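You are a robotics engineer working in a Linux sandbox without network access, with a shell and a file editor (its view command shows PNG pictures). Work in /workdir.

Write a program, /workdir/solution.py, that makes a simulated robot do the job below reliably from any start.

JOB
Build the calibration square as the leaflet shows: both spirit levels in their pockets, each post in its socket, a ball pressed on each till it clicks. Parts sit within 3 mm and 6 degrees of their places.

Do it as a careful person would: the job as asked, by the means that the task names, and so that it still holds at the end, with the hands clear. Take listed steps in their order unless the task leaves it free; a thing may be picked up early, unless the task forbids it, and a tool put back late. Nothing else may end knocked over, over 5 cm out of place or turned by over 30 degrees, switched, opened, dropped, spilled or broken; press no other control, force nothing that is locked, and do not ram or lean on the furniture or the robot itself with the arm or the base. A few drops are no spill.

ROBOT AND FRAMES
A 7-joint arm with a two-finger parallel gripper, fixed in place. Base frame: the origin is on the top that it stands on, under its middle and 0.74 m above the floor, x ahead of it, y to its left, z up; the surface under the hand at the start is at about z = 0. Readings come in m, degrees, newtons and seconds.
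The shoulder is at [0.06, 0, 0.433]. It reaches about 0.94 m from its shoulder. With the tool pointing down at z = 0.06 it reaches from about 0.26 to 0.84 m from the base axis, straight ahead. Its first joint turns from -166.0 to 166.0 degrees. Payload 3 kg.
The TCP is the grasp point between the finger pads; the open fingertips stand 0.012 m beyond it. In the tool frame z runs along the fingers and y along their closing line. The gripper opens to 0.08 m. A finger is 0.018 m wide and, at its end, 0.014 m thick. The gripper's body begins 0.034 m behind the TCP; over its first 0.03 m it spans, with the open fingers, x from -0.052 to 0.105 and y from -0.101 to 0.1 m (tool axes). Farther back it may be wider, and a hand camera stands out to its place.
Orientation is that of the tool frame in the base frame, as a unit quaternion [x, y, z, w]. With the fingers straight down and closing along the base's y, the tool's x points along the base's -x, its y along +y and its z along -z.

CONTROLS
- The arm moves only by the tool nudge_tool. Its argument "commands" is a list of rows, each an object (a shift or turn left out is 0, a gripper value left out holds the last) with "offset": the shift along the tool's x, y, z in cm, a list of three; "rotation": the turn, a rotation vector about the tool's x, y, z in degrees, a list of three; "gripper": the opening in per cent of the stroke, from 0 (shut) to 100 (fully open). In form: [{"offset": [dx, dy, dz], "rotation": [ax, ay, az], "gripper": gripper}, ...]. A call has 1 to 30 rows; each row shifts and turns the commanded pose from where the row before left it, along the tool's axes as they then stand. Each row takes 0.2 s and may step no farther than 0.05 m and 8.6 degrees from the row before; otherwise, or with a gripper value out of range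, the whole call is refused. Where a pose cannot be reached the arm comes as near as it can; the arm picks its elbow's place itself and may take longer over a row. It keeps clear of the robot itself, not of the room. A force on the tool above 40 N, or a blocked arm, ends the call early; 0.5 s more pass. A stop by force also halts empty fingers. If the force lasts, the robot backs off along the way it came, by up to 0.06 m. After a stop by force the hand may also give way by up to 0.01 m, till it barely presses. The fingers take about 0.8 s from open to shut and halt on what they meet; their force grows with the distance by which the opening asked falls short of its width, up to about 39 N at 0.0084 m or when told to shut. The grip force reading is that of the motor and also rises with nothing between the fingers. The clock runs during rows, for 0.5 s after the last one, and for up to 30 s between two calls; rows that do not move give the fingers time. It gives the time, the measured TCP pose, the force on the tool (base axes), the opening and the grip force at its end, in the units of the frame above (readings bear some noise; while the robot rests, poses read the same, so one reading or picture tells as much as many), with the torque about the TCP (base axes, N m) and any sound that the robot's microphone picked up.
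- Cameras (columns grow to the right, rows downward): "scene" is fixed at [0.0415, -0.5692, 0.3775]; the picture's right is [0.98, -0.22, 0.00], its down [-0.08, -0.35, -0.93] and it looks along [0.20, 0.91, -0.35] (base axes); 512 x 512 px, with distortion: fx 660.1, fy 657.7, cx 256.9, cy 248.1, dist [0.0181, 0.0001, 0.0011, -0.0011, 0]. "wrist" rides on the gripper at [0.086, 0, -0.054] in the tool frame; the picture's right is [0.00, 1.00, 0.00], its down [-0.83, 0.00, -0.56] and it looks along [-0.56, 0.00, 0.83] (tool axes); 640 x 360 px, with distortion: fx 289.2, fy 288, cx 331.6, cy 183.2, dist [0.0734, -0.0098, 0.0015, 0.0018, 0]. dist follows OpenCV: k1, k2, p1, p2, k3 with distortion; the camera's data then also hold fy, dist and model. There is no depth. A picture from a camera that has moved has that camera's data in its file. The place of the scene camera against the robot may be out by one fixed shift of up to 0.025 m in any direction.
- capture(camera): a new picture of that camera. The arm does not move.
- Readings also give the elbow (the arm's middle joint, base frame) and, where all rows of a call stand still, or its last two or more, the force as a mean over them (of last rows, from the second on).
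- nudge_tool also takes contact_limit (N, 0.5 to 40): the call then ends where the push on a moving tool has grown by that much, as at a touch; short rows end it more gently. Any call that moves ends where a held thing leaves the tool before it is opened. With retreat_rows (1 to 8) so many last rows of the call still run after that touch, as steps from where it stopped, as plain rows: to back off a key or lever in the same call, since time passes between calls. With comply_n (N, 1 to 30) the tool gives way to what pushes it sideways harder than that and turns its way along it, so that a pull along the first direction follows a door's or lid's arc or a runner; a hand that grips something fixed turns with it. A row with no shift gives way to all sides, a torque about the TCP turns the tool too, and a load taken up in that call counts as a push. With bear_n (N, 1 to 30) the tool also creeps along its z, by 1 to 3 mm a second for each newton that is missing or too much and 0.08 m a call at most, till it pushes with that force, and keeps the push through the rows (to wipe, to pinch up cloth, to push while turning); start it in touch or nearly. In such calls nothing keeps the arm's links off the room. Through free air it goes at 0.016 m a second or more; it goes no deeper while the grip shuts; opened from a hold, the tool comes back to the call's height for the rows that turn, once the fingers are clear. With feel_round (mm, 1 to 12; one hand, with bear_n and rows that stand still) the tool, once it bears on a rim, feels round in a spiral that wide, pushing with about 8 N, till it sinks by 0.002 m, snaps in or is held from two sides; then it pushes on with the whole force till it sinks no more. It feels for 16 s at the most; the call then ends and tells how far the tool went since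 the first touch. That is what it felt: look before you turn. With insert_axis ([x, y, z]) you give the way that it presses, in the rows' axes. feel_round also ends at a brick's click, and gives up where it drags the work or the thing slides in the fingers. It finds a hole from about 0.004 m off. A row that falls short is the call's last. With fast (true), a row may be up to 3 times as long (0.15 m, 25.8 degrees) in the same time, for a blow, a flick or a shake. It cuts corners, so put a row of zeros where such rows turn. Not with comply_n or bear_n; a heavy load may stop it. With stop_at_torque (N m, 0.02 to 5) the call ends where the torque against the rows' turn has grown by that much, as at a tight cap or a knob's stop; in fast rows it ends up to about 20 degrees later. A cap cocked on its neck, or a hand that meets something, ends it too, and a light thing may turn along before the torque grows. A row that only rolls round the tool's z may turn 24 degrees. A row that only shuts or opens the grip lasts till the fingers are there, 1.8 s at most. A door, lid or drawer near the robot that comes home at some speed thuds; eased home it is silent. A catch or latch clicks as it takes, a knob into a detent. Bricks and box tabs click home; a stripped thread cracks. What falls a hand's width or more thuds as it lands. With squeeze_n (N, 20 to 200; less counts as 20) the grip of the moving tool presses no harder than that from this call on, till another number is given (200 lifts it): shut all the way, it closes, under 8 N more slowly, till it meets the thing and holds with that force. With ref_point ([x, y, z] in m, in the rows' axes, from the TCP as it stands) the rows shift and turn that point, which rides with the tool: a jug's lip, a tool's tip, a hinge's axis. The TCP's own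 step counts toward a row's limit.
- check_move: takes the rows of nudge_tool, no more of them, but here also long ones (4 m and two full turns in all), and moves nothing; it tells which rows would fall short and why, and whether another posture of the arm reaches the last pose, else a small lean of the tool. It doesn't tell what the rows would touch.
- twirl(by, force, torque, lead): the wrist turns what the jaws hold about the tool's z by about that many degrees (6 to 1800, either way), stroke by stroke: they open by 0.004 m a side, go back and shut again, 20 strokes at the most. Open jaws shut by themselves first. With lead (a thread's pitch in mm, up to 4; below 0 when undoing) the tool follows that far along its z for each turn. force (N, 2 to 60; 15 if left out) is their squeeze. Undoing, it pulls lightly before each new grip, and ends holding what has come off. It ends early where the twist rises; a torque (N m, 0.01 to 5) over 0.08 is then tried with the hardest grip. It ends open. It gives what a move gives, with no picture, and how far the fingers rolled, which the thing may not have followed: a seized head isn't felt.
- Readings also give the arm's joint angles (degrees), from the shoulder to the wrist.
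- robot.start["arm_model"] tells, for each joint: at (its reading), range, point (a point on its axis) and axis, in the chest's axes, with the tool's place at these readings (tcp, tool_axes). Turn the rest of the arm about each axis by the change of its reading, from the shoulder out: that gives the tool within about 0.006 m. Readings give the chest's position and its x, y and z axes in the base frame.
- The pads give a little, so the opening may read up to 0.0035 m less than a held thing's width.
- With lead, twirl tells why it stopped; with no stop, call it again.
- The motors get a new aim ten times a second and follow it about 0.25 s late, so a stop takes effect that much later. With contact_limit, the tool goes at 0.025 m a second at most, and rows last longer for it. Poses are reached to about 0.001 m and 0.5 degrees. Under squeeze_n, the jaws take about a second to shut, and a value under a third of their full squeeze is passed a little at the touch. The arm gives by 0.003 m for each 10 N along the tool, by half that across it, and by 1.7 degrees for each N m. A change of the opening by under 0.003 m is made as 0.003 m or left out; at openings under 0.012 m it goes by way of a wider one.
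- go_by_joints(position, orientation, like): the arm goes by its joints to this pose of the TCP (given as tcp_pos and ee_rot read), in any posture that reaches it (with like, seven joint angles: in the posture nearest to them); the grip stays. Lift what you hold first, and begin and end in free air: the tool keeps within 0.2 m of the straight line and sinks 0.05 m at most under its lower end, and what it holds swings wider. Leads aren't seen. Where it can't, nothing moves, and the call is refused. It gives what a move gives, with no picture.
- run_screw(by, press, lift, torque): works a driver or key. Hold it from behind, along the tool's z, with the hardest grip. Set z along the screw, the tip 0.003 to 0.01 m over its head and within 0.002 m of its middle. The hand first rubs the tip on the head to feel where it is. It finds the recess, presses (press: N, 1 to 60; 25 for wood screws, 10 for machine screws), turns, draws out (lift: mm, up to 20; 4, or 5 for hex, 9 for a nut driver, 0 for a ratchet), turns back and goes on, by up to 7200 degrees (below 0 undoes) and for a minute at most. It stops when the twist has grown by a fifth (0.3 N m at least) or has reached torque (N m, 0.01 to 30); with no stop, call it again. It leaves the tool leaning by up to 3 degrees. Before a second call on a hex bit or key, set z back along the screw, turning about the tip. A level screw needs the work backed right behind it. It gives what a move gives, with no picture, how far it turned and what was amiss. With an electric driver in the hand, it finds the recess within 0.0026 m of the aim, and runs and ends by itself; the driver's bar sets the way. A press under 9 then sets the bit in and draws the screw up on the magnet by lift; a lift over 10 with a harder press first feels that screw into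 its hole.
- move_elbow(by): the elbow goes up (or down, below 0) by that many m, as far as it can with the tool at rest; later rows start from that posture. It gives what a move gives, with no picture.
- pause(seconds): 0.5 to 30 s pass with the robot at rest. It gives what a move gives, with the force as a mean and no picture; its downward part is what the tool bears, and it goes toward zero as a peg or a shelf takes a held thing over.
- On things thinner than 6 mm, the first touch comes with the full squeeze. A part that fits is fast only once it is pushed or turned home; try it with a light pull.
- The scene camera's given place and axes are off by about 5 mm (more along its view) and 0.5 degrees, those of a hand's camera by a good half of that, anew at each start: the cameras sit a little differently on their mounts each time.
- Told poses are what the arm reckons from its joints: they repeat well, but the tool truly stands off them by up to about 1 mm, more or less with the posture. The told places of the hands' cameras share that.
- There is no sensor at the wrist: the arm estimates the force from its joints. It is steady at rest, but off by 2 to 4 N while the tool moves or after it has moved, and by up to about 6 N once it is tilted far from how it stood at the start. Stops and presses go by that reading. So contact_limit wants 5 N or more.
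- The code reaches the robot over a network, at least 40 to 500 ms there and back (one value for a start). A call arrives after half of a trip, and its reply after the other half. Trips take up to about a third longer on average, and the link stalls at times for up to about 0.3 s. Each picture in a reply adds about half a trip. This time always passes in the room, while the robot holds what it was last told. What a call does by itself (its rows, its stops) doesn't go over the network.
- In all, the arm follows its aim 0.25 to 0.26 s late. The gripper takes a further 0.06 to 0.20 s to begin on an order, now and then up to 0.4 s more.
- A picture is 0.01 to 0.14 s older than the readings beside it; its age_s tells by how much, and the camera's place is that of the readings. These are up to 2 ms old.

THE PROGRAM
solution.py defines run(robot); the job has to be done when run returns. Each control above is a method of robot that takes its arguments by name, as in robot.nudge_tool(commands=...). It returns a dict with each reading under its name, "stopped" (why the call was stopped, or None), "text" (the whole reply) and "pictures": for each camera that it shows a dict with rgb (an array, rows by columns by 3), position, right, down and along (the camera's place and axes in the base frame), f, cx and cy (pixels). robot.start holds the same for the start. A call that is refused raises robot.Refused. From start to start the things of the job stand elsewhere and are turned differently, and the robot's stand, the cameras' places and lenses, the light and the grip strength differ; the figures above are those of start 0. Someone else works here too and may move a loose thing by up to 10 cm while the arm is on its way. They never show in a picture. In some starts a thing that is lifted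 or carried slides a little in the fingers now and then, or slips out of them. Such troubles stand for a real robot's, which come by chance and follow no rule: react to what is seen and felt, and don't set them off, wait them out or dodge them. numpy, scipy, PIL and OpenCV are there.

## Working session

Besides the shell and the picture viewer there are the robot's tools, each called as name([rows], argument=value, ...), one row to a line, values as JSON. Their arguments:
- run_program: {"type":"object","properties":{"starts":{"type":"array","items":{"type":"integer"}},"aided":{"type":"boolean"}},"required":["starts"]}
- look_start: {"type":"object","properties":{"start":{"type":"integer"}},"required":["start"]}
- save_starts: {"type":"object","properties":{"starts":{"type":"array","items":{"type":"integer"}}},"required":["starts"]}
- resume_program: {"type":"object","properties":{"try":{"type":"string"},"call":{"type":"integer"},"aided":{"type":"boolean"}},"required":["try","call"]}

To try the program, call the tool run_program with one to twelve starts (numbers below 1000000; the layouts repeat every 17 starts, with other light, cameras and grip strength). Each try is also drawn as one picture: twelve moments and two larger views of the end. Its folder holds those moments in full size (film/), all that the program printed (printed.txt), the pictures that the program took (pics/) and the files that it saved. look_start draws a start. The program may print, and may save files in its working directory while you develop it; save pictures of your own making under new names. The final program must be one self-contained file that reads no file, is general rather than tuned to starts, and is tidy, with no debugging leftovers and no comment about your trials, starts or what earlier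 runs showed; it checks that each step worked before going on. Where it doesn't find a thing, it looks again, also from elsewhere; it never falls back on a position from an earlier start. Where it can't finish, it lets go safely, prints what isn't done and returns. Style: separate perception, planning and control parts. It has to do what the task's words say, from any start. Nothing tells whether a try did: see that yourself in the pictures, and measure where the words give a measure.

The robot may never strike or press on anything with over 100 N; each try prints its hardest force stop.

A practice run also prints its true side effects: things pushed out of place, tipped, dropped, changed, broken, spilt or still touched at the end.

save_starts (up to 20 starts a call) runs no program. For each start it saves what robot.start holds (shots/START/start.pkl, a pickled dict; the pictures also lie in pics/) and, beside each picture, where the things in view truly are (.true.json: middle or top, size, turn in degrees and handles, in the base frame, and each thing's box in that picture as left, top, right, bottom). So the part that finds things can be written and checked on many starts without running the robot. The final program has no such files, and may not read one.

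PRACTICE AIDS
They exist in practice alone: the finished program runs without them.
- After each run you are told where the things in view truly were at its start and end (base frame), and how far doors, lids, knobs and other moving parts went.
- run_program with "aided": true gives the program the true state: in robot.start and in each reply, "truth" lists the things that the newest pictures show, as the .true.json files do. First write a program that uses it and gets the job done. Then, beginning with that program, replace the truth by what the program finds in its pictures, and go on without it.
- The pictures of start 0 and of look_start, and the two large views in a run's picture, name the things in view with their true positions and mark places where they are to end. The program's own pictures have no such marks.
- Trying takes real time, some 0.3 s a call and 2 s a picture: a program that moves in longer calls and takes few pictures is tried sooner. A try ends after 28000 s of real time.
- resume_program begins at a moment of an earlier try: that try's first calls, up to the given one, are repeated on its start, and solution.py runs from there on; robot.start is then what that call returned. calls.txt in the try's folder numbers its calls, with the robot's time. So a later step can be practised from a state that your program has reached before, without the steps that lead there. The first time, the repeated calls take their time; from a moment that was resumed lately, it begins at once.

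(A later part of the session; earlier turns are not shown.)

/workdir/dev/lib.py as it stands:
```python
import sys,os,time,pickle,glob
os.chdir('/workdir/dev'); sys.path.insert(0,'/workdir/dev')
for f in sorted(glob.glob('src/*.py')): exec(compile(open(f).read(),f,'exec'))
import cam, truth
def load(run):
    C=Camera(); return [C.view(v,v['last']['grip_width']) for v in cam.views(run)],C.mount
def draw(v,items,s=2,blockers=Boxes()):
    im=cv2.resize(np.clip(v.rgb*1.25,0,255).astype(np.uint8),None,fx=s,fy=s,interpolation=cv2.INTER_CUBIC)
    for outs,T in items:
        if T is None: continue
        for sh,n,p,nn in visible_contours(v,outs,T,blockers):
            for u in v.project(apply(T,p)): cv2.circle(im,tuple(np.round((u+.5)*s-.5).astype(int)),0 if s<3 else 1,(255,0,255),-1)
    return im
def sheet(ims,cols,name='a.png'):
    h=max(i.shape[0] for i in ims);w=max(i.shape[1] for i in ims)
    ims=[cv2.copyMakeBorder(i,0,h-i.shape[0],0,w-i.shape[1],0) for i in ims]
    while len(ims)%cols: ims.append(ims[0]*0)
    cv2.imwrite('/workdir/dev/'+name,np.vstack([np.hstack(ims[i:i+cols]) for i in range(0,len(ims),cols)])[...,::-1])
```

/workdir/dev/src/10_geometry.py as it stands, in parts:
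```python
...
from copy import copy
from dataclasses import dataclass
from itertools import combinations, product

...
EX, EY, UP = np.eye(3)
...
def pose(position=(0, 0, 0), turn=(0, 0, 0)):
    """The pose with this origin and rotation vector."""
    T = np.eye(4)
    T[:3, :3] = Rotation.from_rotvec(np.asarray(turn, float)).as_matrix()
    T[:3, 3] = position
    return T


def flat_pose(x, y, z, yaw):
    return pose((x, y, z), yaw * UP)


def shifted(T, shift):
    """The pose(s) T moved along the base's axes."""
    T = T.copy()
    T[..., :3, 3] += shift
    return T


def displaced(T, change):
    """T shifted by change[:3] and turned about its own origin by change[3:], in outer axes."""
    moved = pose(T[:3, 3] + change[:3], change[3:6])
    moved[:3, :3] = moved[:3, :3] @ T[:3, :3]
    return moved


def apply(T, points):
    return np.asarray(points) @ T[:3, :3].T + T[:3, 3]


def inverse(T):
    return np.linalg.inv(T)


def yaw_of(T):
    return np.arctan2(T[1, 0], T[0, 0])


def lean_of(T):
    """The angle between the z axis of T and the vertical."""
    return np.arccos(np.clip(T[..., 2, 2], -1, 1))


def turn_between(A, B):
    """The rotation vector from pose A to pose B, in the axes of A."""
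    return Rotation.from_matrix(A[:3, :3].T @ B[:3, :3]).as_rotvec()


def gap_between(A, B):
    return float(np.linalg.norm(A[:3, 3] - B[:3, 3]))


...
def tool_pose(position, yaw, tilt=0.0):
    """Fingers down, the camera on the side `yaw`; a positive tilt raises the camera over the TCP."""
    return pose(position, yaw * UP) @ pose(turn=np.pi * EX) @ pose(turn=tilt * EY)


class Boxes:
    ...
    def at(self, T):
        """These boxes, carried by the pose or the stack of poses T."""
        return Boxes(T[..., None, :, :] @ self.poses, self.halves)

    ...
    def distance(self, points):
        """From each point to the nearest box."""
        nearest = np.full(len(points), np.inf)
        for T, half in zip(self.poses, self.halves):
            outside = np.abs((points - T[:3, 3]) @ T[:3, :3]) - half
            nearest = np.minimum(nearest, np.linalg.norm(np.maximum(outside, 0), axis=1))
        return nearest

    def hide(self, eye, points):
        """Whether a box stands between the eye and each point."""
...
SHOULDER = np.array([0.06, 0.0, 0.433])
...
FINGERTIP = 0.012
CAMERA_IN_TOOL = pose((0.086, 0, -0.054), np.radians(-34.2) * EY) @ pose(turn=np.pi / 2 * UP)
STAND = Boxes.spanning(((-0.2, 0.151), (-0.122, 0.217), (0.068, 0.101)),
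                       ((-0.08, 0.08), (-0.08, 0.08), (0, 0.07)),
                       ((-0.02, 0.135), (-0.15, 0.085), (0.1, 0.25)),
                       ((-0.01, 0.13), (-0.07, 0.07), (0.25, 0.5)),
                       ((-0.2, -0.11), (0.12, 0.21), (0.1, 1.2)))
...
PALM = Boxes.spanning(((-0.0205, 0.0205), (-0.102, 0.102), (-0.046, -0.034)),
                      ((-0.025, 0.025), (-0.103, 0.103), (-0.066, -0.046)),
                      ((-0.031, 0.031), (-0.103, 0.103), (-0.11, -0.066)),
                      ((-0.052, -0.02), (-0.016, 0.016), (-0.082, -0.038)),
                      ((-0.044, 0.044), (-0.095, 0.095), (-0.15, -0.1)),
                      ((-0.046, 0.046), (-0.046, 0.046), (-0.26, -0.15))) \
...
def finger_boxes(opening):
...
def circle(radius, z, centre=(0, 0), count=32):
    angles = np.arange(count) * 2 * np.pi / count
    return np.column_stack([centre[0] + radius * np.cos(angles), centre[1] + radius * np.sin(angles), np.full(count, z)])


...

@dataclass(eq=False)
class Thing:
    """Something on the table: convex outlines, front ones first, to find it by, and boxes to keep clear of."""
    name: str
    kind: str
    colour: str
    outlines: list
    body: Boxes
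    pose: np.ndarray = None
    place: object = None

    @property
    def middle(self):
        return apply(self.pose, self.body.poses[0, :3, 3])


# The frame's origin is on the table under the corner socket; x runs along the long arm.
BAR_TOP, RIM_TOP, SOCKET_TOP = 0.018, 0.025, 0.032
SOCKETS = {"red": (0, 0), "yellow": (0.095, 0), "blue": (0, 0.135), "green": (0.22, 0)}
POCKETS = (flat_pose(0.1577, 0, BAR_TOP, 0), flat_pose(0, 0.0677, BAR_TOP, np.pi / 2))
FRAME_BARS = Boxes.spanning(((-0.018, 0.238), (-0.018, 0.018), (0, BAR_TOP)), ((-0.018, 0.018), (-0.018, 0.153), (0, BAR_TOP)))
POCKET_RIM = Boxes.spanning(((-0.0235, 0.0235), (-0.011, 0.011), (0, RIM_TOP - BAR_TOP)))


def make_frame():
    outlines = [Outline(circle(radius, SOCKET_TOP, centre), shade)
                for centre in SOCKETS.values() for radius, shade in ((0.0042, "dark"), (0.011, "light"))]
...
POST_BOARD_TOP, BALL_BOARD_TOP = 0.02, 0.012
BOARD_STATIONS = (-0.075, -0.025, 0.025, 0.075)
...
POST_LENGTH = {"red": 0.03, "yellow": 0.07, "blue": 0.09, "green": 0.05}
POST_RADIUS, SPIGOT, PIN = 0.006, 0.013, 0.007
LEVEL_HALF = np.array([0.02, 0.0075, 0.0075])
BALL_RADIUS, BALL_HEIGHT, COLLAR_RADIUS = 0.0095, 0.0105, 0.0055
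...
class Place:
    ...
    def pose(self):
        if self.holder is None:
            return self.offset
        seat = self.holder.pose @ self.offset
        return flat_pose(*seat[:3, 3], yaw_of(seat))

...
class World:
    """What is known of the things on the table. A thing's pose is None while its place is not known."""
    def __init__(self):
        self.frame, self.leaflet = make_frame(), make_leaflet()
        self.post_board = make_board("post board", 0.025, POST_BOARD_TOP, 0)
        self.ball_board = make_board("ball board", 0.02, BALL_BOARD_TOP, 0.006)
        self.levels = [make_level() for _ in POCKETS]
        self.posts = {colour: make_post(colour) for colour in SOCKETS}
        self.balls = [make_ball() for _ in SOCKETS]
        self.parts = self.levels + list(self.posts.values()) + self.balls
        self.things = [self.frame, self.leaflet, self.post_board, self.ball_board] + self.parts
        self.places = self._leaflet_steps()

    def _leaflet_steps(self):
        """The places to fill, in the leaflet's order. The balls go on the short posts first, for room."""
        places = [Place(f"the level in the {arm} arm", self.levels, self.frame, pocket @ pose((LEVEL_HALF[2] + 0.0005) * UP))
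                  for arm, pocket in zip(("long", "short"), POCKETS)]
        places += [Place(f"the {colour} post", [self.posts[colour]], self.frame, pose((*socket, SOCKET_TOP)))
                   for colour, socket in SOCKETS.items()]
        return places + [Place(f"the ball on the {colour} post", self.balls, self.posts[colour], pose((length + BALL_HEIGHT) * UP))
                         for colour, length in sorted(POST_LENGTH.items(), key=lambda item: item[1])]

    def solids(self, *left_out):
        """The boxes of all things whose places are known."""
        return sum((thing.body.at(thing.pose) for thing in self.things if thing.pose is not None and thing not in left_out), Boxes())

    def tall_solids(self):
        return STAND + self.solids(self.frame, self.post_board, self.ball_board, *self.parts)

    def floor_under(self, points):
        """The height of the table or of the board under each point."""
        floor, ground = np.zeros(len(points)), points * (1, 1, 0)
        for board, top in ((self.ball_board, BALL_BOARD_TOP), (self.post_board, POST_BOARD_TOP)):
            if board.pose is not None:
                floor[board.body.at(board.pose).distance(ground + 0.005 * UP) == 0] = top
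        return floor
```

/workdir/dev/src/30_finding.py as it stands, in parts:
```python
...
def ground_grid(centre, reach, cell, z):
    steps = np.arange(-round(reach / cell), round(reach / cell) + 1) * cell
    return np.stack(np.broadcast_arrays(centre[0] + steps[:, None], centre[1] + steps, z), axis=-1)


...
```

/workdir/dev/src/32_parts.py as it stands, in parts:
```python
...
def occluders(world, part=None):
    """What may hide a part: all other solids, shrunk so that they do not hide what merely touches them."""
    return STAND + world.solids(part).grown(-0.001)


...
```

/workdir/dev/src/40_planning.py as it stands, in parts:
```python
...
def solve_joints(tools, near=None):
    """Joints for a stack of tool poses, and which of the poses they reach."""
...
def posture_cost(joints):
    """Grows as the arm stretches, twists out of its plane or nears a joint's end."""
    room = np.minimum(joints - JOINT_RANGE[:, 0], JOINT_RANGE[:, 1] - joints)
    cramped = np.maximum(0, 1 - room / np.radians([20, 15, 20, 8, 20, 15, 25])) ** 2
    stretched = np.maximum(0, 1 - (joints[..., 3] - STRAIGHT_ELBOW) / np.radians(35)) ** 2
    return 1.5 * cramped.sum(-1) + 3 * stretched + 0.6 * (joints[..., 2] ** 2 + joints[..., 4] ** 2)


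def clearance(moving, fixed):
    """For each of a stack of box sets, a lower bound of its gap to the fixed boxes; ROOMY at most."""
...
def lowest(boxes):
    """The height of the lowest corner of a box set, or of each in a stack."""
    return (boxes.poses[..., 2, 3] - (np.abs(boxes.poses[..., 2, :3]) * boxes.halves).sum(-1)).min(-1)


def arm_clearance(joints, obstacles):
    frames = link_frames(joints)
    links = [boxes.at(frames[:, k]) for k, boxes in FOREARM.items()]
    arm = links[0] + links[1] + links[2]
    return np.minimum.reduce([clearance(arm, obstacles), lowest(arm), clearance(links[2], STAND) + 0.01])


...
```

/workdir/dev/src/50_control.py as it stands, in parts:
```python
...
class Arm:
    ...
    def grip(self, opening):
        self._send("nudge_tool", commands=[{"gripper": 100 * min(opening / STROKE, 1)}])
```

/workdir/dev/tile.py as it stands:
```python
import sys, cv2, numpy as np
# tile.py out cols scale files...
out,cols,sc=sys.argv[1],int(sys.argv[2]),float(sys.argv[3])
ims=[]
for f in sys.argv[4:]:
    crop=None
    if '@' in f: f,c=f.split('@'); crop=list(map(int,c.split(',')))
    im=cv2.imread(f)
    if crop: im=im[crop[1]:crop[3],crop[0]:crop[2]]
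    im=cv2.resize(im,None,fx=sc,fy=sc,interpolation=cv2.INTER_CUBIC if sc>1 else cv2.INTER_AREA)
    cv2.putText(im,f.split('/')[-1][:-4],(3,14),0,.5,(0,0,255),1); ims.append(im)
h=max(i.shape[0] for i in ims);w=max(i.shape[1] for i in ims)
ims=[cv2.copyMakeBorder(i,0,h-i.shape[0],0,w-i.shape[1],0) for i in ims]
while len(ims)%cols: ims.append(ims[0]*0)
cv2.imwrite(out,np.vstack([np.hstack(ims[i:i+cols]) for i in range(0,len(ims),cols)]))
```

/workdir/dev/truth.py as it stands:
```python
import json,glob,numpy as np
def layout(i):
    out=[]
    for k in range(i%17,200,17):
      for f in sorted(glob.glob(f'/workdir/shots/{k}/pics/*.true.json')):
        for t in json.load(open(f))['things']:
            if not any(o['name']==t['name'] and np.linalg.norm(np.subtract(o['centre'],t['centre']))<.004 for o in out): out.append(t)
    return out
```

```bash
cd /workdir/dev; cat > src/44_grasping.py <<'E'
# ----- How to take a part and put it down -----

TILTS = np.radians([0, 10, -10, 20, -20, 30, -30, 38, 46])
STEEPEST_PUT = np.radians(48)
JAW_ROOM = 0.004
ENTRY_ROOM = 0.008
HOVER = 0.11
LEVEL_DROP = 0.0025


@dataclass
class Approach:
    """The tool's way to `work`, where it grips or lets go: from its hover, down along `rise`, and straight down by `lift`."""
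    cost: float
    work: np.ndarray
    lift: float
    rise: np.ndarray
    joints: np.ndarray
    opening: float
    hold: Hold
    place: Place = None

    def stop(self, share):
        """The tool's pose on that way: 0 is just clear of the work, 1 is the hover."""
        return shifted(self.work, self.lift * UP + share * self.rise)


def spun(T, yaws):
    """The pose T turned about the vertical through its origin by each of these angles."""
    return np.array([displaced(T, np.append(np.zeros(3), yaw * UP)) for yaw in yaws])


def grips(part):
    """Where a part can be gripped: the point, the closing line, and how much less sure that is than the best grip."""
    T = part.pose
    if part.kind == "level":
        along = [(apply(T, x * EX), T[:3, k], (x / 0.013) ** 2) for k in (1, 2) for x in (0, -0.007, 0.007, -0.013, 0.013)]
        return [grip for grip in along + [(T[:3, 3], T[:3, 0], 1.0)] if abs(grip[1][2]) < 0.45]
    closings = circle(1.0, 0, count=24)[:12] if abs(T[2, 2]) > 0.99 else [np.cross(UP, T[:3, 2])]
    if part.kind == "ball":
        return [(T[:3, 3], closing, 0.0) for closing in closings]
    return [(apply(T, (POST_LENGTH[part.colour] - below) * UP), closing, doubt)
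            for closing in closings for below, doubt in ((0.014, 0.0), (0.005, 0.3))]


def grasps(world, part):
    """Tool poses that grip a part with the fingertips just off what it lies on, and the doubt of each."""
    floor, tools, doubts = world.floor_under(part.pose[None, :3, 3])[0], [], []
    keeps = (0.002, 0.0052) if part.kind == "level" else (0.002,)
    for (point, closing, doubt), side, tilt, keep in product(grips(part), (-1, 1), TILTS, keeps):
        tool = tool_pose(point, np.arctan2(closing[1], closing[0]) + side * np.pi / 2, tilt)
        tool[2, 3] = max(point[2], floor + keep + FINGERTIP * np.cos(tilt) + 0.009 * abs(np.sin(tilt)))
        tools.append(tool)
        doubts.append(doubt)
    return np.array(tools).reshape(-1, 4, 4), np.array(doubts)


def nearest_grasp(world, part, tool):
    tools = grasps(world, part)[0]
    return min(tools, key=lambda option: gap_between(option, tool) + 0.05 * np.linalg.norm(turn_between(option, tool)), default=None)


def crowding(boxes, paths, solids, least, enough):
    """A cost for each path of poses that grows as the boxes on it near a solid or the table; without end under `least`."""
    moving = boxes.at(paths.reshape(-1, 4, 4))
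    gaps = np.array([lowest(moving)] + [clearance(moving, solid) for solid in solids])
    gaps = gaps.reshape(len(gaps), *paths.shape[:2]).min(2)
    return np.where(gaps < least, np.inf, np.maximum(0, 1 - gaps / enough) ** 2).sum(0)


def rate_ways(world, part, tools, seats, lift, rises, opening):
    """The cost of going to each tool pose, with the part at its seat there, and the joints at each hover."""
    solids = [STAND] + [thing.body.at(thing.pose) for thing in world.things if thing.pose is not None and thing is not part]
    shifts = np.array([[0.0, 0, 0], lift / 2 * UP] + 6 * [lift * UP]) + np.array([0, 0, 0, 0.15, 0.3, 0.5, 0.75, 1])[:, None] * rises[:, None]
    paths, carried = (shifted(np.repeat(poses[:, None], shifts.shape[1], 1), shifts) for poses in (tools, seats))
    joints, reached = (values.reshape(len(tools), 3, -1) for values in solve_joints(paths[:, [0, 5, 7]].reshape(-1, 4, 4)))
    smooth = np.abs(np.diff(joints, axis=1)).max((1, 2)) < 0.7
    costs = np.where(reached.all((1, 2)) & smooth, posture_cost(joints).max(1), np.inf)
    for weight, cost_of in (
            (2.0, lambda k: crowding(PALM, paths[k], solids, 0.003, 0.025)),
            (1.5, lambda k: crowding(finger_boxes(opening), paths[k], solids, 0.0005, 0.008)),
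            (1.0, lambda k: crowding(part.body, carried[k, 3:], solids, 0.0, 0.008)),
            (1.0, lambda k: np.where(arm_clearance(joints[k].reshape(-1, 7), world.solids(part)).reshape(-1, 3).min(1) < 0.012, np.inf, 0))):
        free = np.isfinite(costs)
        if free.any():
            costs[free] += weight * cost_of(free)
    return costs, joints[:, -1]


def approaches(world, part, tools, seats, costs, lift, avoided):
    """The free ways to these tool poses, back along the fingers or straight up, the cheapest first."""
    tilts = np.arcsin(tools[:, 2, 0])
    costs = costs + 0.7 * (tilts / np.radians(np.where(tilts > 0, 30, 22))) ** 2
    costs += 1.0 * occluders(world, part).hide(apply(seats[0], part.body.poses[0, :3, 3]), (tools @ CAMERA_IN_TOOL)[:, :3, 3] + 0.03 * UP)
    for failed in avoided:
        costs += 3.0 * ((np.linalg.norm((tools - failed)[:, :3, 3], axis=1) < 0.02) & (np.linalg.norm((tools - failed)[:, :3, :3], axis=(1, 2)) < 0.5))
    holds = [Hold(part, inverse(tool) @ seat) for tool, seat in zip(tools, seats)]
    openings = np.round([hold.width + 2 * JAW_ROOM for hold in holds], 3)
    ways = []
    for opening, upward in product(np.unique(openings), (False, True)):
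        k = np.flatnonzero((openings == opening) & ((np.abs(tilts) > 0.1) | (not upward)))
        if len(k):
            rises = HOVER * (np.tile(UP, (len(k), 1)) if upward else -tools[k, :3, 2])
            way_costs, joints = rate_ways(world, part, tools[k], seats[k], lift, rises, opening)
            ways += [Approach(costs[i] + cost + 0.05 * upward, tools[i], lift, rise, posture, opening, holds[i])
                     for i, cost, rise, posture in zip(k, way_costs, rises, joints) if np.isfinite(cost)]
    return sorted(ways, key=lambda way: way.cost)


def ways_to_take(world, part, avoided):
    tools, doubts = grasps(world, part)
    free = clearance(PALM.at(tools), part.body.at(part.pose)) > 0.004 if len(tools) else np.zeros(0, bool)
    if not free.any():
        return []
    in_hole = part.kind == "post" and lean_of(part.pose) < np.radians(20)
    lift = ENTRY_ROOM + (SPIGOT if in_hole else PIN if part.pose[2, 3] > BAR_TOP + 0.006 else 0)
    return approaches(world, part, tools[free], np.tile(part.pose, (free.sum(), 1, 1)), doubts[free], lift, avoided)


def way_to_put(world, hold, place, avoided):
    """The cheapest way to bring a held part into a place, or None."""
    pocket = hold.part.kind == "level" and place.holder is not None
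    seats = spun(shifted(place.pose, pocket * LEVEL_DROP * UP), np.radians(np.arange(0, 360, 180 if pocket else 15)))
    tools = seats @ inverse(hold.offset)
    if -tools[0, 2, 2] < np.cos(STEEPEST_PUT):
        return None
    ways = approaches(world, hold.part, tools, seats, np.zeros(len(tools)), ENTRY_ROOM + place.depth, avoided)
    return replace(ways[0], place=place) if ways else None


def free_spots(world, count=3):
    """Roomy places among the things on the table, at a good reach."""
    known = np.array([thing.middle[:2] for thing in world.things if thing.pose is not None] + [(0, 0)], np.float32)
    points = ground_grid(world.frame.pose[:3, 3], 0.5, 0.02, 0.0).reshape(-1, 3)
    points = points[[cv2.pointPolygonTest(cv2.convexHull(known), tuple(point[:2]), False) > 0 for point in points]]
    merit = (np.minimum(world.solids().distance(points), 0.09) + 0.5 * np.minimum(world.tall_solids().distance(points + 0.1 * UP), 0.2)
             - 0.2 * np.abs(np.linalg.norm((points - SHOULDER)[:, :2], axis=1) - 0.55))
    spots = []
    while len(points) and len(spots) < count:
        spots.append(points[merit.argmax()])
        apart = np.linalg.norm(points - spots[-1], axis=1) > 0.08
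        points, merit = points[apart], merit[apart]
    return spots


def stopovers(world, hold, spots):
    """Places where a held part can be set down to be gripped anew, each with the cost of what is then left to do."""
    part, options = hold.part, []
    if part.kind == "post" and world.post_board.pose is not None:
        holes = [Place("a hole of the board", [], world.post_board, pose((x, 0, POST_BOARD_TOP)), SPIGOT) for x in BOARD_STATIONS]
        options += [(0.0, hole) for hole in holes if world.solids(world.post_board, part).distance(hole.pose[None, :3, 3])[0] > 0.01]
    for tilt in TILTS:
        T = tool_pose((0, 0, 0), 0, tilt) @ hold.offset
        rests = {"ball": True, "post": abs(T[2, 2]) < 0.15, "level": np.abs(T[2, 1:3]).max() > 0.93}[part.kind]
        T[:3, 3] = 0
        T[2, 3] = 0.001 - min(apply(T, outline.points)[:, 2].min() for outline in part.outlines)
        options += [(6 * lean_of(T), Place("a free spot on the table", [], None, shifted(T, spot), 0.0)) for spot in spots if rests]
    return sorted(options, key=lambda option: option[0])


def way_to_stopover(world, hold, spots, avoided, limit=np.inf):
    """The cheapest way to set a held part down, if there is one that costs less than `limit`."""
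    best = None
    for left_to_do, place in stopovers(world, hold, spots):
        way = way_to_put(world, hold, place, avoided) if left_to_do < limit else None
        if way is not None and way.cost + left_to_do < limit:
            best = replace(way, cost=way.cost + left_to_do)
            limit = best.cost
    return best


def plan_pick(world, place, avoided):
    """The way to take a part that brings it to the place at the least cost; for a stopover if none leads there."""
    loose = [part for part in place.parts if part.pose is not None and part.place is None]
    distinct = {}
    for way in sorted((way for part in loose for way in ways_to_take(world, part, avoided)), key=lambda way: way.cost):
        offset = way.hold.offset
        key = np.concatenate([offset[:3, 3] / 0.001, offset[:3, 2] / 0.05, [way.opening / 0.004]])
        distinct.setdefault(tuple(np.round(key)), way)
    spots = free_spots(world)
    for onward in (lambda hold, limit: way_to_put(world, hold, place, avoided),
                   lambda hold, limit: way_to_stopover(world, hold, spots, avoided, limit)):
        best, least = None, np.inf
        for way in distinct.values():
            put = onward(way.hold, least - way.cost) if way.cost < least else None
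            if put is not None and way.cost + put.cost < least:
                best, least = way, way.cost + put.cost
        if best is not None:
            return best
    return None


E
python - <<'E'
import re
p='/workdir/dev/src/10_geometry.py'; s=open(p).read()
s=s.replace("from dataclasses import dataclass\n","from dataclasses import dataclass, replace\n")
s=s.replace('''    pose: np.ndarray = None
    place: object = None

    @property
    def middle(self):
        return apply(self.pose, self.body.poses[0, :3, 3])
''','''    pose: np.ndarray = None
    place: object = None
    last_seen: np.ndarray = None

    @property
    def middle(self):
        return apply(self.pose, self.body.poses[0, :3, 3])

    def forget(self):
        self.last_seen, self.pose, self.place = self.middle, None, None
''')
s=s.replace('''@dataclass(eq=False)
class Place:
    """Where one of some parts is to sit: at `offset` on its holder, or on the table if it has none."""
    name: str
    parts: list
    holder: Thing
    offset: np.ndarray
''','''@dataclass
class Hold:
    """A part between the fingers, and its pose in the tool's frame."""
    part: Thing
    offset: np.ndarray

    @property
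    def width(self):
        if self.part.kind == "level":
            return 2 * LEVEL_HALF[np.abs(self.offset[1, :3]).argmax()]
        return 2 * (POST_RADIUS if self.part.kind == "post" else BALL_RADIUS)

    @property
    def body(self):
        return self.part.body.at(self.offset)


@dataclass(eq=False)
class Place:
    """Where one of some parts is to sit: at `offset` on its holder, or on the table if it has none, and how deep it goes in."""
    name: str
    parts: list
    holder: Thing
    offset: np.ndarray
    depth: float
''')
s=s.replace('''        self.places = self._leaflet_steps()
''','''        self.places = self._leaflet_steps()
        self.hold = None
''')
s=s.replace('''        places = [Place(f"the level in the {arm} arm", self.levels, self.frame, pocket @ pose((LEVEL_HALF[2] + 0.0005) * UP))
''','''        places = [Place(f"the level in the {arm} arm", self.levels, self.frame, pocket @ pose((LEVEL_HALF[2] + 0.0005) * UP), 0.004)
''')
s=s.replace("pose((*socket, SOCKET_TOP)))\n","pose((*socket, SOCKET_TOP)), SPIGOT)\n")
s=s.replace("pose((length + BALL_HEIGHT) * UP))\n","pose((length + BALL_HEIGHT) * UP), PIN)\n")
s=s.replace('''    def solids(self, *left_out):''','''    @property
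    def missing(self):
        return [thing for thing in self.things if thing.pose is None and not (self.hold and self.hold.part is thing)]

    def solids(self, *left_out):''')
s=s.replace('''        """The height of the table or of the board under each point."""
        floor, ground = np.zeros(len(points)), points * (1, 1, 0)
        for board, top in ((self.ball_board, BALL_BOARD_TOP), (self.post_board, POST_BOARD_TOP)):
            if board.pose is not None:
                floor[board.body.at(board.pose).distance(ground + 0.005 * UP) == 0] = top
''','''        """The height of the table, the board or the frame's bar under each point."""
        floor, ground = np.zeros(len(points)), points * (1, 1, 0)
        for thing, top in ((self.ball_board, BALL_BOARD_TOP), (self.post_board, POST_BOARD_TOP), (self.frame, BAR_TOP)):
            if thing.pose is not None:
                floor[thing.body.at(thing.pose).distance(ground + 0.005 * UP) == 0] = top
''')
open(p,'w').write(s)
E
cat > tw.py <<'E'
from lib import *
def true_world(i):
    W=World(); lv=list(W.levels); bl=list(W.balls)
    for t in truth.layout(i):
        c=np.array(t['centre']); a=np.radians(t['yaw']); n=t['name']; T=flat_pose(c[0],c[1],0,a)
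        if 'frame' in n: W.frame.pose=T@pose((-.11,-.0675,0))
        elif n=='leaflet': W.leaflet.pose=T@pose((0,-.0955,0))
        elif n=='ball board': W.ball_board.pose=T
        elif n=='post board': W.post_board.pose=T
        elif 'level' in n: lv.pop().pose=shifted(T,.0075*UP)
        elif 'ball' in n: bl.pop().pose=pose((c[0],c[1],c[2]+.0005),UP*a)@pose(turn=np.radians(t['tilt'])*EY)
        elif 'post' in n: W.posts[n.split()[0]].pose=pose((c[0],c[1],.02))
    return W
def desc(w): return 'c%.1f t%d%s'%(w.cost,round(np.degrees(np.arcsin(w.work[2,0]))),'^' if abs(w.rise[2]-HOVER)<1e-6 and abs(w.work[2,0])>.1 else '')
def job(i):
    W=true_world(i); o=['%d missing %s'%(i,[t.name for t in W.missing])]; t0=time.time()
    for pl in W.places:
        for k in range(4):
            t=time.time(); w=plan_pick(W,pl,[])
            if w is None: o.append('%s: NONE %s'%(pl.name[4:],[p.pose[:3,3].round(3) for p in pl.parts if p.place is None and p.pose is not None])); break
            p=w.hold.part; p.pose=None
            u=way_to_put(W,w.hold,pl,[]) or way_to_stopover(W,w.hold,free_spots(W),[])
            p.pose=u.work@w.hold.offset
            if w.cost+u.cost>5 or u.place is not pl or abs(w.work[2,0])>.2: o.append('%s: %s | %s %s (%.0fs)'%(pl.name[4:],desc(w),desc(u),'' if u.place is pl else 'STAGE lean %.0f'%np.degrees(lean_of(p.pose)),time.time()-t))
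            if u.place is pl: p.place=pl; p.pose=pl.pose; break
            p.pose[2,3]-=.001
    return '\n   '.join(o)+'  total %.0fs'%(time.time()-t0)
if __name__=='__main__':
    from multiprocessing import Pool
    for o in Pool(2).imap(job,[int(a) for a in sys.argv[1:]] or range(17)): print(o)
E
OMP_NUM_THREADS=1 python tw.py
```

```text
0 missing ['leaflet', 'ball board']
   level in the long arm: c2.0 t30 | c1.9 t30  (1s)
   level in the short arm: NONE [array([0.158, 0.09 , 0.008])]
   ball on the yellow post: c1.2 t20 | c0.4 t20  (0s)
   ball on the blue post: c3.0 t38 | c1.1 t38  (0s)  total 4s
1 missing ['ball board']
   level in the short arm: c2.4 t20 | c1.4 t20  (1s)
   green post: c0.3 t20 | c0.4 t20  (1s)
   ball on the green post: c1.2 t20 | c0.4 t20  (1s)  total 5s
2 missing []
   green post: c0.3 t20 | c0.4 t20  (1s)
   ball on the green post: c1.2 t20 | c0.4 t20  (1s)  total 6s
3 missing ['post board']
   level in the long arm: c2.9 t38 | c2.4 t38  (2s)
   red post: NONE [array([ 0.287, -0.028,  0.02 ])]
   yellow post: c1.3 t-30 | c1.3 t-30  (1s)
   blue post: c0.3 t20 | c0.3 t20  (0s)
   green post: c0.7 t20 | c0.6 t20  (1s)
   ball on the red post: c1.2 t20 | c0.4 t20  (1s)
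   ball on the green post: c1.2 t20 | c0.6 t20  (1s)
   ball on the yellow post: c3.0 t-30 | c1.5 t-30  (1s)  total 8s
4 missing ['post board']
   yellow post: c3.5 t-20 | c0.6 t-20  (0s)
   ball on the blue post: c1.8 t-20 | c0.6 t-20  (0s)  total 5s
5 missing ['post board']
   level in the short arm: c1.5 t20 | c1.4 t20  (0s)
   ball on the yellow post: c1.2 t20 | c0.3 t20  (0s)
   ball on the blue post: NONE [array([ 0.363, -0.375,  0.01 ])]  total 4s
6 missing ['leaflet', 'ball board']
   level in the long arm: c2.1 t38 | c3.3 t38  (1s)
   level in the short arm: c3.7 t-30 | c2.5 t-30  (0s)
   ball on the yellow post: c2.3 t38 | c1.2 t38  (0s)
   ball on the blue post: c3.6 t38 | c1.2 t38  (0s)  total 4s
7 missing []
   level in the short arm: c0.5 t20 | c1.4 t20  (1s)
   yellow post: NONE [array([0.762, 0.472, 0.02 ])]
   ball on the yellow post: c1.6 t30 | c0.8 t30  (1s)  total 4s
8 missing []
   level in the short arm: c1.8 t30 | c2.1 t30  (0s)
   yellow post: c5.1 t46 | c1.7 t46  (0s)
   blue post: c0.5 t20 | c0.3 t20  (0s)
   ball on the blue post: c1.7 t20 | c0.3 t20  (0s)  total 5s
9 missing ['leaflet', 'ball board']
   ball on the yellow post: c1.2 t20 | c0.3 t20  (0s)
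   ball on the blue post: c1.2 t20 | c0.3 t20  (0s)  total 4s
10 missing []
   level in the short arm: c0.8 t20 | c1.4 t20  (1s)
   yellow post: NONE [array([0.899, 0.12 , 0.02 ])]
   ball on the yellow post: c1.5 t30 | c0.8 t30  (1s)
   ball on the blue post: c2.9 t30 | c0.8 t30^  (0s)  total 5s
11 missing []
   yellow post: c0.7 t20 | c0.3 t20  (0s)
   green post: c0.3 t20 | c0.4 t20  (0s)
   ball on the green post: c1.2 t20 | c0.5 t20  (1s)  total 5s
12 missing []
   red post: c3.1 t-20 | c0.6 t-20  (1s)
   ball on the red post: c1.2 t20 | c0.6 t20  (1s)  total 5s
13 missing ['leaflet', 'post board', 'ball board']
   yellow post: c2.2 t-20 | c0.6 t-20  (1s)
   ball on the blue post: c2.7 t38 | c1.1 t38  (0s)  total 4s
14 missing []
   level in the short arm: c2.7 t20 | c1.5 t20  (0s)  total 4s
15 missing []
   level in the short arm: c3.1 t-30 | c2.4 t-30  (2s)
   red post: c3.4 t-20 | c0.7 t-20  (0s)
   yellow post: c1.5 t38 | c1.1 t38  (1s)
   blue post: c1.0 t20 | c0.3 t20  (0s)
   ball on the red post: c1.4 t-20 | c1.0 t-20  (1s)
   ball on the blue post: c1.4 t20 | c0.4 t20  (0s)  total 6s
16 missing []
   ball on the blue post: c3.2 t30 | c0.7 t30  (0s)  total 5s
```

```bash
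cd /workdir/dev; python plotlay.py; for i in 3 7 10 4 8; do python - <<E
import truth,numpy as np
print($i,[(t['name'][:6],t['centre'][:2],round(np.hypot(t['centre'][0]-.06,t['centre'][1]),3)) for t in truth.layout($i) if t['name'].endswith('post')])
E
done; python - <<'E'
import sys; sys.path.insert(0,'/workdir/dev')
import truth
for i in (0,5):
  for t in truth.layout(i): print(i,t['name'],t['centre'],t['yaw'],t['tilt'])
E
```

```text
3 [('red po', [0.287, -0.028], np.float64(0.229)), ('yellow', [0.34, 0.057], np.float64(0.286)), ('green ', [0.261, -0.07], np.float64(0.213)), ('blue p', [0.314, 0.015], np.float64(0.254))]
7 [('red po', [0.713, 0.384], np.float64(0.758)), ('yellow', [0.762, 0.472], np.float64(0.846)), ('green ', [0.689, 0.341], np.float64(0.715)), ('blue p', [0.738, 0.428], np.float64(0.802))]
10 [('red po', [0.8, 0.128], np.float64(0.751)), ('yellow', [0.899, 0.12], np.float64(0.848)), ('green ', [0.75, 0.132], np.float64(0.703)), ('blue p', [0.85, 0.124], np.float64(0.8))]
4 [('red po', [0.784, 0.273], np.float64(0.774)), ('yellow', [0.869, 0.22], np.float64(0.838)), ('green ', [0.742, 0.299], np.float64(0.745)), ('blue p', [0.827, 0.247], np.float64(0.806))]
8 [('red po', [0.246, -0.21], np.float64(0.281)), ('yellow', [0.153, -0.173], np.float64(0.196)), ('green ', [0.292, -0.228], np.float64(0.325)), ('blue p', [0.199, -0.191], np.float64(0.236))]
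0 calibration frame [0.214, 0.32, 0.016] -150.0 0
0 spirit level [0.228, 0.13, 0.008] 123.0 0
0 red post [0.282, 0.583, 0.032] -110.0 0
0 yellow post [0.316, 0.677, 0.052] -110.0 0
0 green post [0.265, 0.536, 0.042] -110.0 0
0 blue post [0.299, 0.63, 0.062] -110.0 0
0 marker ball [0.344, -0.079, 0.01] 83.0 0
0 marker ball [0.27, -0.127, 0.01] -97.0 0
0 marker ball [0.207, -0.027, 0.01] -175.0 0
0 marker ball [0.374, 0.046, 0.01] 158.0 0
0 post board [0.291, 0.606, 0.01] -110.0 0
0 spirit level [0.158, 0.09, 0.008] 156.0 0
5 calibration frame [0.532, -0.18, 0.016] 98.0 0
5 spirit level [0.233, -0.23, 0.008] 38.0 0
5 spirit level [0.242, -0.117, 0.008] -135.0 0
5 red post [0.774, -0.187, 0.032] -155.0 0
5 yellow post [0.865, -0.145, 0.052] -155.0 0
5 green post [0.729, -0.208, 0.042] -155.0 0
5 blue post [0.82, -0.166, 0.062] -155.0 0
5 marker ball [0.103, -0.27, 0.01] 119.0 0
5 marker ball [0.183, -0.237, 0.01] -121.0 0
5 marker ball [0.363, -0.375, 0.009] -140.0 117
5 marker ball [0.133, -0.371, 0.01] -12.0 0
5 leaflet [0.52, -0.486, 0.133] 179.0 0
5 ball board [0.283, -0.324, 0.009] -175.0 0
```

View /workdir/dev/b.png

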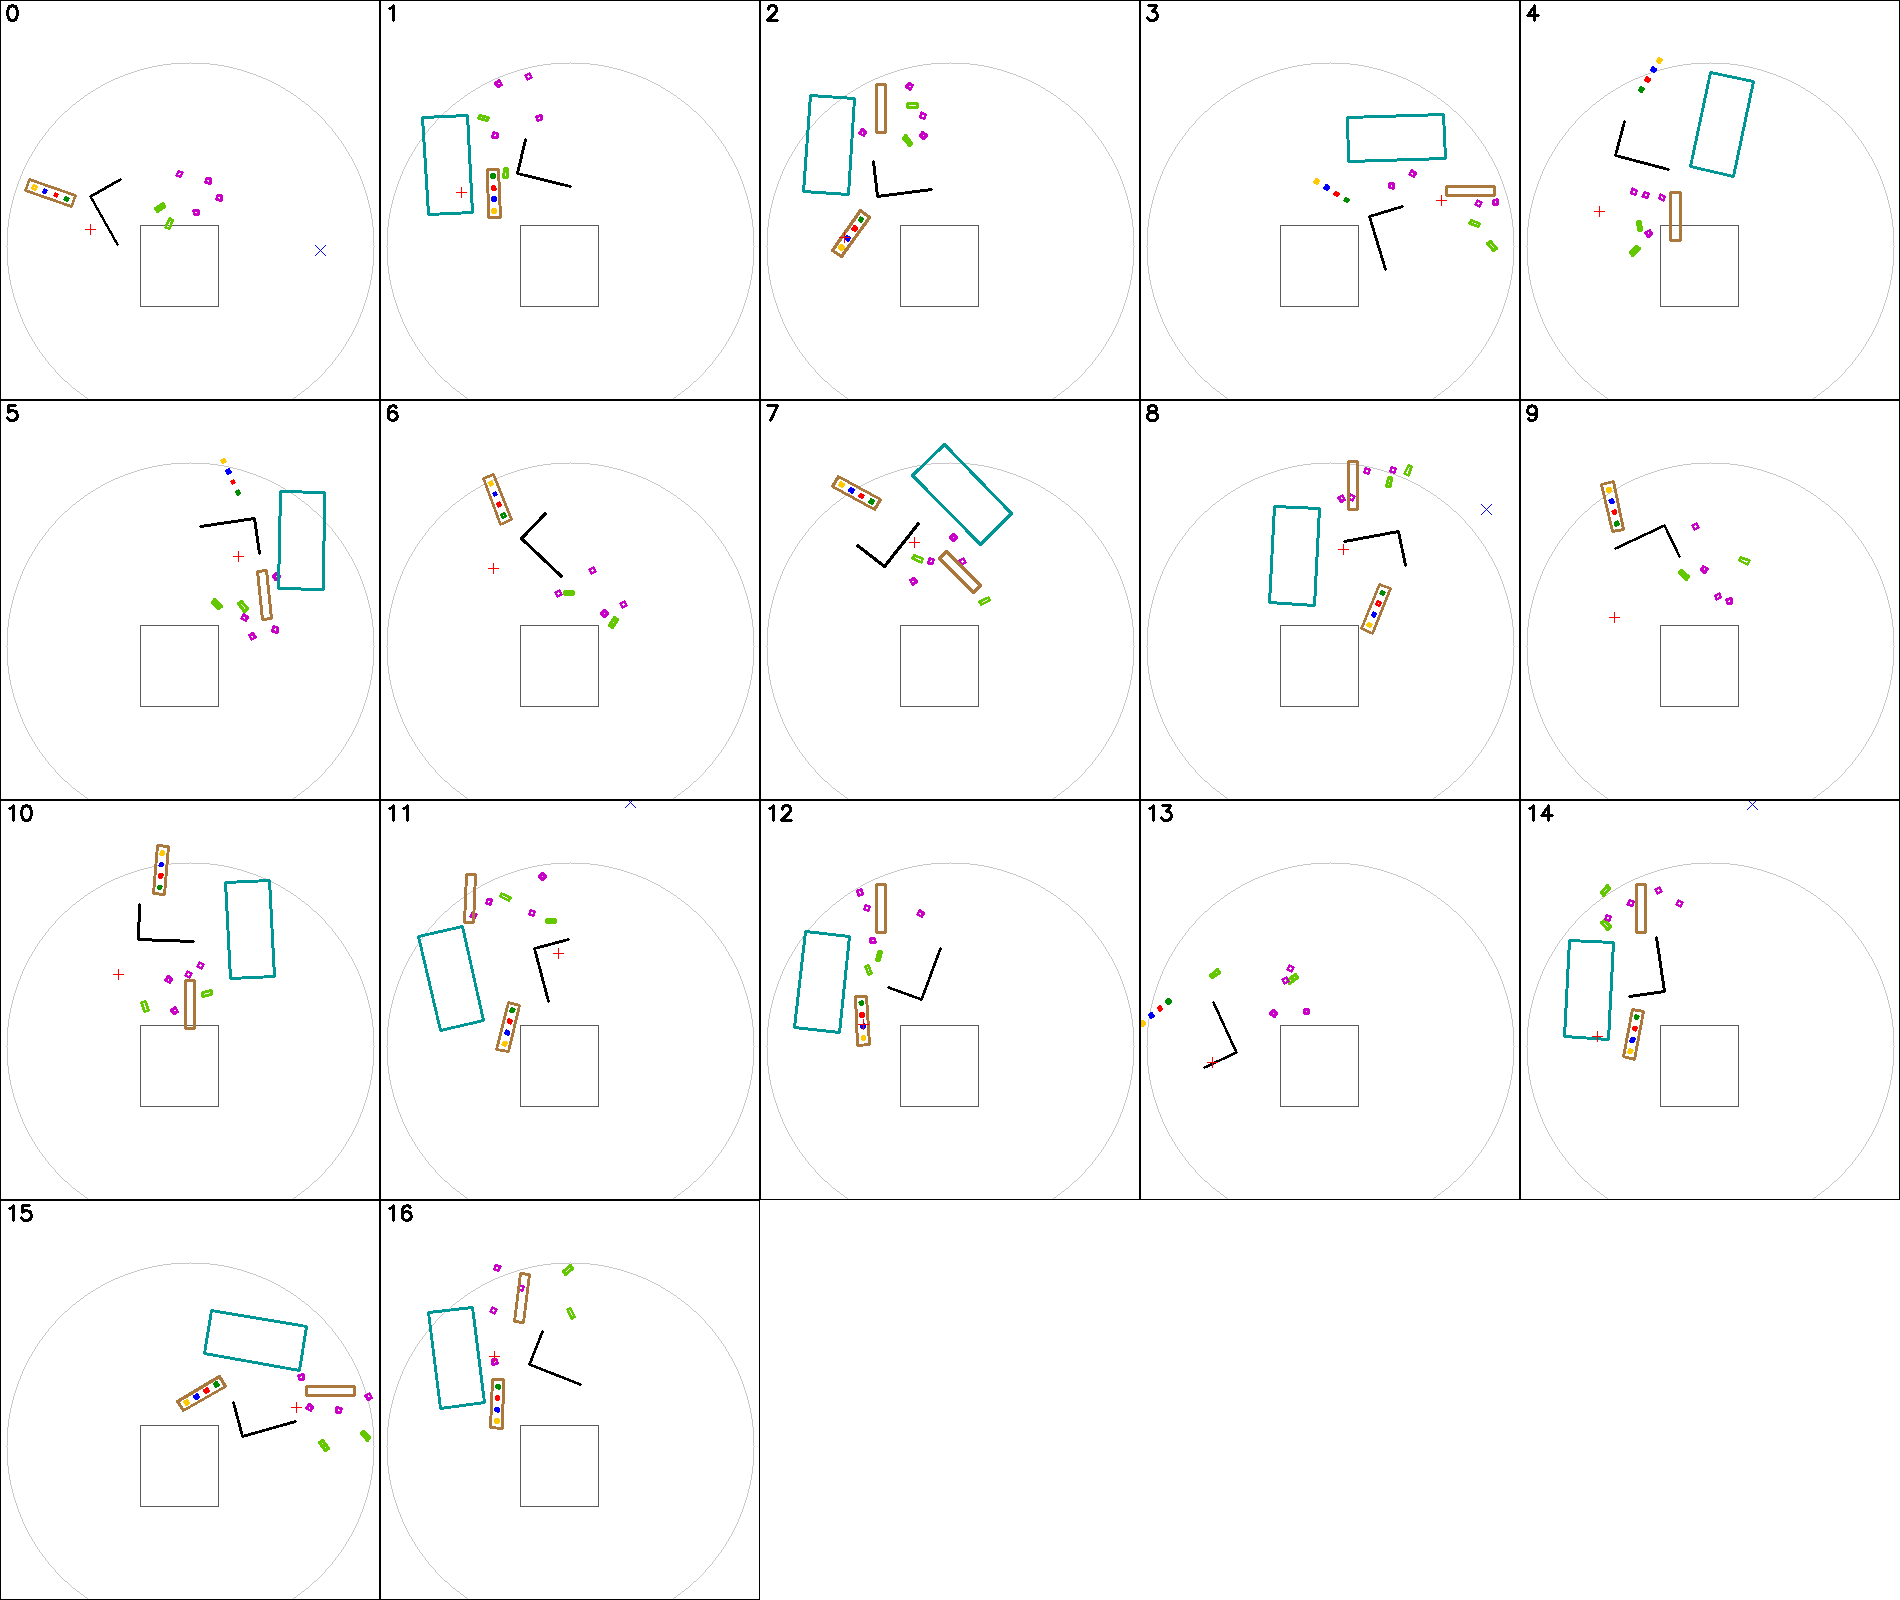

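```bash
cd /workdir/dev; cat > t5.py <<'E'
from tw import *
def explain(W,part,tools,lift,opening):
    solids={'stand':STAND,**{t.name:t.body.at(t.pose) for t in W.things if t.pose is not None and t is not part}}
    q,ok=solve_joints(tools); rows=[]
    pg={n:clearance(PALM.at(tools),s) for n,s in solids.items()}; pg['table']=lowest(PALM.at(tools))
    fg={n:clearance(finger_boxes(opening).at(tools),s) for n,s in solids.items()}
    ac=arm_clearance(q,W.solids(part))
    for i,T in enumerate(tools):
        a=min(pg,key=lambda n:pg[n][i]); b=min(fg,key=lambda n:fg[n][i])
        rows.append((min(pg[a][i]-.003,fg[b][i],ac[i]-.012)-(0 if ok[i] else .01),'yaw %4.0f tilt %3.0f z %.3f ik %d palm %s %.0f finger %s %.0f arm %.0f q %s'%(np.degrees(yaw_of(T)),np.degrees(np.arcsin(T[2,0])),T[2,3],ok[i],a,pg[a][i]*1e3,b,fg[b][i]*1e3,ac[i]*1e3,np.degrees(q[i]).round())))
    for r in sorted(rows,key=lambda r:-r[0])[:6]: print('  ',r[1])
if __name__=='__main__':
  TILTS[:]=TILTS
  import lib
  lib.TILTS=np.radians(np.arange(-32,49,4))
  for i,sel in ((0,lambda W:W.levels[0]),(3,lambda W:W.posts['red']),(7,lambda W:W.posts['yellow']),(10,lambda W:W.posts['yellow']),(8,lambda W:W.posts['yellow'])):
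    W=true_world(i); p=sel(W); print(i,p.name,p.pose[:3,3])
    if p.name=='yellow post': W.posts['red'].pose=None
    explain(W,p,lib.grasps(W,p)[0],.02,.023 if p.kind=='level' else .02)
E
OMP_NUM_THREADS=1 python t5.py
```

```text
0 spirit level [0.158  0.09   0.0075]
   yaw  156 tilt  48 z 0.017 ik 1 palm stand -4 finger spirit level 23 arm 30 q [-20.  48.  19. 161.   8.  19.  13.]
   yaw  156 tilt  48 z 0.020 ik 1 palm stand -6 finger spirit level 24 arm 30 q [-20.  47.  19. 161.   9.  19.  13.]
   yaw  156 tilt  44 z 0.017 ik 1 palm stand -7 finger spirit level 24 arm 30 q [-21.  47.  19. 163.   5.  13.  17.]
   yaw  156 tilt  48 z 0.017 ik 1 palm stand -7 finger stand 25 arm 30 q [-21.  48.  19. 161.   8.  18.  14.]
   yaw  156 tilt  44 z 0.020 ik 1 palm stand -9 finger stand 24 arm 30 q [-21.  47.  19. 164.   5.  13.  16.]
   yaw  156 tilt  48 z 0.020 ik 1 palm stand -10 finger stand 23 arm 30 q [-21.  47.  19. 162.   8.  18.  14.]
3 red post [ 0.287 -0.028  0.02 ]
   yaw   90 tilt   4 z 0.045 ik 1 palm green post 8 finger green post 24 arm 19 q [-16.  39.   3. 171.  -4. -29.  80.]
   yaw   90 tilt   8 z 0.045 ik 1 palm green post 7 finger green post 22 arm 17 q [-24.  39.   6. 171.  -9. -27.  78.]
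   yaw  105 tilt   8 z 0.045 ik 1 palm blue post 6 finger green post 13 arm 23 q [-23.  38.   6. 170.  -8. -23.  63.]
   yaw  -75 tilt  -8 z 0.045 ik 1 palm blue post 6 finger green post 13 arm 23 q [ -23.   38.    6.  170.   -8.  -23. -117.]
   yaw   75 tilt  -4 z 0.045 ik 1 palm blue post 6 finger blue post 30 arm 25 q [  1.  39.  -3. 171.   4. -29. 100.]
   yaw  -90 tilt -12 z 0.036 ik 1 palm blue post 5 finger green post 18 arm 16 q [ -33.   42.    9.  169.  -12.  -25. -105.]
7 yellow post [0.762 0.472 0.02 ]
   yaw   30 tilt -32 z 0.076 ik 0 palm blue post 24 finger blue post 21 arm 30 q [ 35. 103.  51.  19. 133. 158.  11.]
   yaw -150 tilt  32 z 0.076 ik 0 palm stand 30 finger blue post 21 arm 30 q [ 33. 103.  47.  19. 131. 157. 122.]
   yaw -150 tilt  36 z 0.076 ik 0 palm stand 30 finger blue post 20 arm 30 q [ 40. 102.  50.  19. 136. 153. 121.]
   yaw -150 tilt  40 z 0.076 ik 0 palm stand 30 finger blue post 20 arm 30 q [ 46. 102.  52.  19. 139. 148. 120.]
   yaw -150 tilt  44 z 0.076 ik 0 palm stand 30 finger blue post 20 arm 30 q [ 52. 101.  52.  19. 142. 144. 119.]
   yaw -150 tilt  48 z 0.076 ik 0 palm stand 30 finger blue post 20 arm 30 q [ 56. 101.  53.  19. 144. 140. 118.]
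10 yellow post [0.899 0.12  0.02 ]
   yaw  -30 tilt -32 z 0.076 ik 0 palm blue post 26 finger blue post 22 arm 30 q [ 58.  98.  80.  19. 151. 144.  85.]
   yaw  -30 tilt -28 z 0.076 ik 0 palm blue post 22 finger blue post 23 arm 30 q [ 47.  99.  77.  19. 146. 150.  77.]
   yaw  150 tilt  20 z 0.076 ik 0 palm blue post 28 finger blue post 24 arm 30 q [ 13. 104.  48.  19. 119. 164. 125.]
   yaw  150 tilt  24 z 0.076 ik 0 palm stand 30 finger blue post 23 arm 30 q [ 27. 102.  57.  19. 131. 154. 121.]
   yaw  150 tilt  28 z 0.076 ik 0 palm stand 30 finger blue post 23 arm 30 q [ 37. 101.  57.  19. 135. 147. 119.]
   yaw  150 tilt  32 z 0.076 ik 0 palm stand 30 finger blue post 22 arm 30 q [ 43. 101.  53.  19. 136. 142. 119.]
8 yellow post [ 0.153 -0.173  0.02 ]
   yaw   75 tilt  48 z 0.085 ik 1 palm blue post 7 finger blue post 7 arm 30 q [-93.  28.  14. 158.  21.  41.   6.]
   yaw   75 tilt  44 z 0.085 ik 1 palm stand 5 finger blue post 7 arm 30 q [-93.  26.  15. 160.  21.  36.   6.]
   yaw   75 tilt  40 z 0.085 ik 1 palm stand 3 finger blue post 6 arm 30 q [-95.  25.  18. 163.  21.  31.   7.]
   yaw   75 tilt  48 z 0.076 ik 1 palm blue post 2 finger blue post 7 arm 30 q [-94.  30.  14. 157.  20.  40.   6.]
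   yaw   75 tilt  44 z 0.076 ik 1 palm blue post 1 finger blue post 7 arm 30 q [-95.  28.  16. 159.  20.  35.   7.]
   yaw  -15 tilt -28 z 0.085 ik 1 palm stand 0 finger stand 18 arm 29 q [ -20.   24.  -28.  170.  -17.   13. -195.]
```

```bash
cd /workdir/dev; sed -i 's/(0 if ok\[i\] else .01)/(0 if ok[i] else .1)/' t5.py; OMP_NUM_THREADS=1 python t5.py | sed -n 15,28p; python tile.py b.png 3 1 ../runs/009_start17/pics/*wrist.png 2>/dev/null; ls ../runs/009_start17/pics | head -5
```

```text
7 yellow post [0.762 0.472 0.02 ]
   yaw -120 tilt -24 z 0.085 ik 1 palm blue post 5 finger blue post 23 arm 30 q [ 28.  83.  10.  40.   5.  36. -36.]
   yaw -135 tilt -24 z 0.085 ik 1 palm blue post 3 finger blue post 16 arm 30 q [ 31.  81.   5.  46.   2.  30. -16.]
   yaw -150 tilt -20 z 0.085 ik 1 palm blue post 3 finger blue post 13 arm 30 q [35. 85. -1. 37. -1. 38.  5.]
   yaw   30 tilt  20 z 0.085 ik 1 palm blue post 2 finger blue post 13 arm 30 q [  35.   85.   -1.   37.   -1.   38. -175.]
   yaw  -15 tilt  48 z 0.085 ik 1 palm blue post 2 finger blue post 5 arm 30 q [ 56.  90. -42.  44.  -9.  32. -97.]
   yaw -120 tilt -28 z 0.085 ik 1 palm blue post 2 finger blue post 22 arm 30 q [ 26.  81.  13.  47.   5.  29. -38.]
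10 yellow post [0.899 0.12  0.02 ]
   yaw  180 tilt -24 z 0.085 ik 1 palm blue post 5 finger blue post 19 arm 30 q [10. 82. -3. 45. -1. 30. 11.]
   yaw  165 tilt -24 z 0.085 ik 1 palm blue post 4 finger blue post 17 arm 30 q [13. 84. -9. 40. -4. 35. 32.]
   yaw -165 tilt -24 z 0.085 ik 1 palm blue post 2 finger blue post 15 arm 30 q [  6.  81.   3.  45.   1.  30. -10.]
   yaw  180 tilt -28 z 0.085 ik 1 palm blue post 1 finger blue post 17 arm 30 q [11. 80. -5. 50. -1. 23. 12.]
   yaw  180 tilt -24 z 0.076 ik 1 palm blue post 0 finger blue post 19 arm 30 q [10. 84. -3. 42. -1. 31. 11.]
   yaw  165 tilt -28 z 0.085 ik 1 palm blue post 0 finger blue post 15 arm 30 q [ 15.  81. -12.  47.  -4.  28.  34.]
000_scene.json
000_scene.png
000_wrist.json
000_wrist.png
003_wrist.json
```

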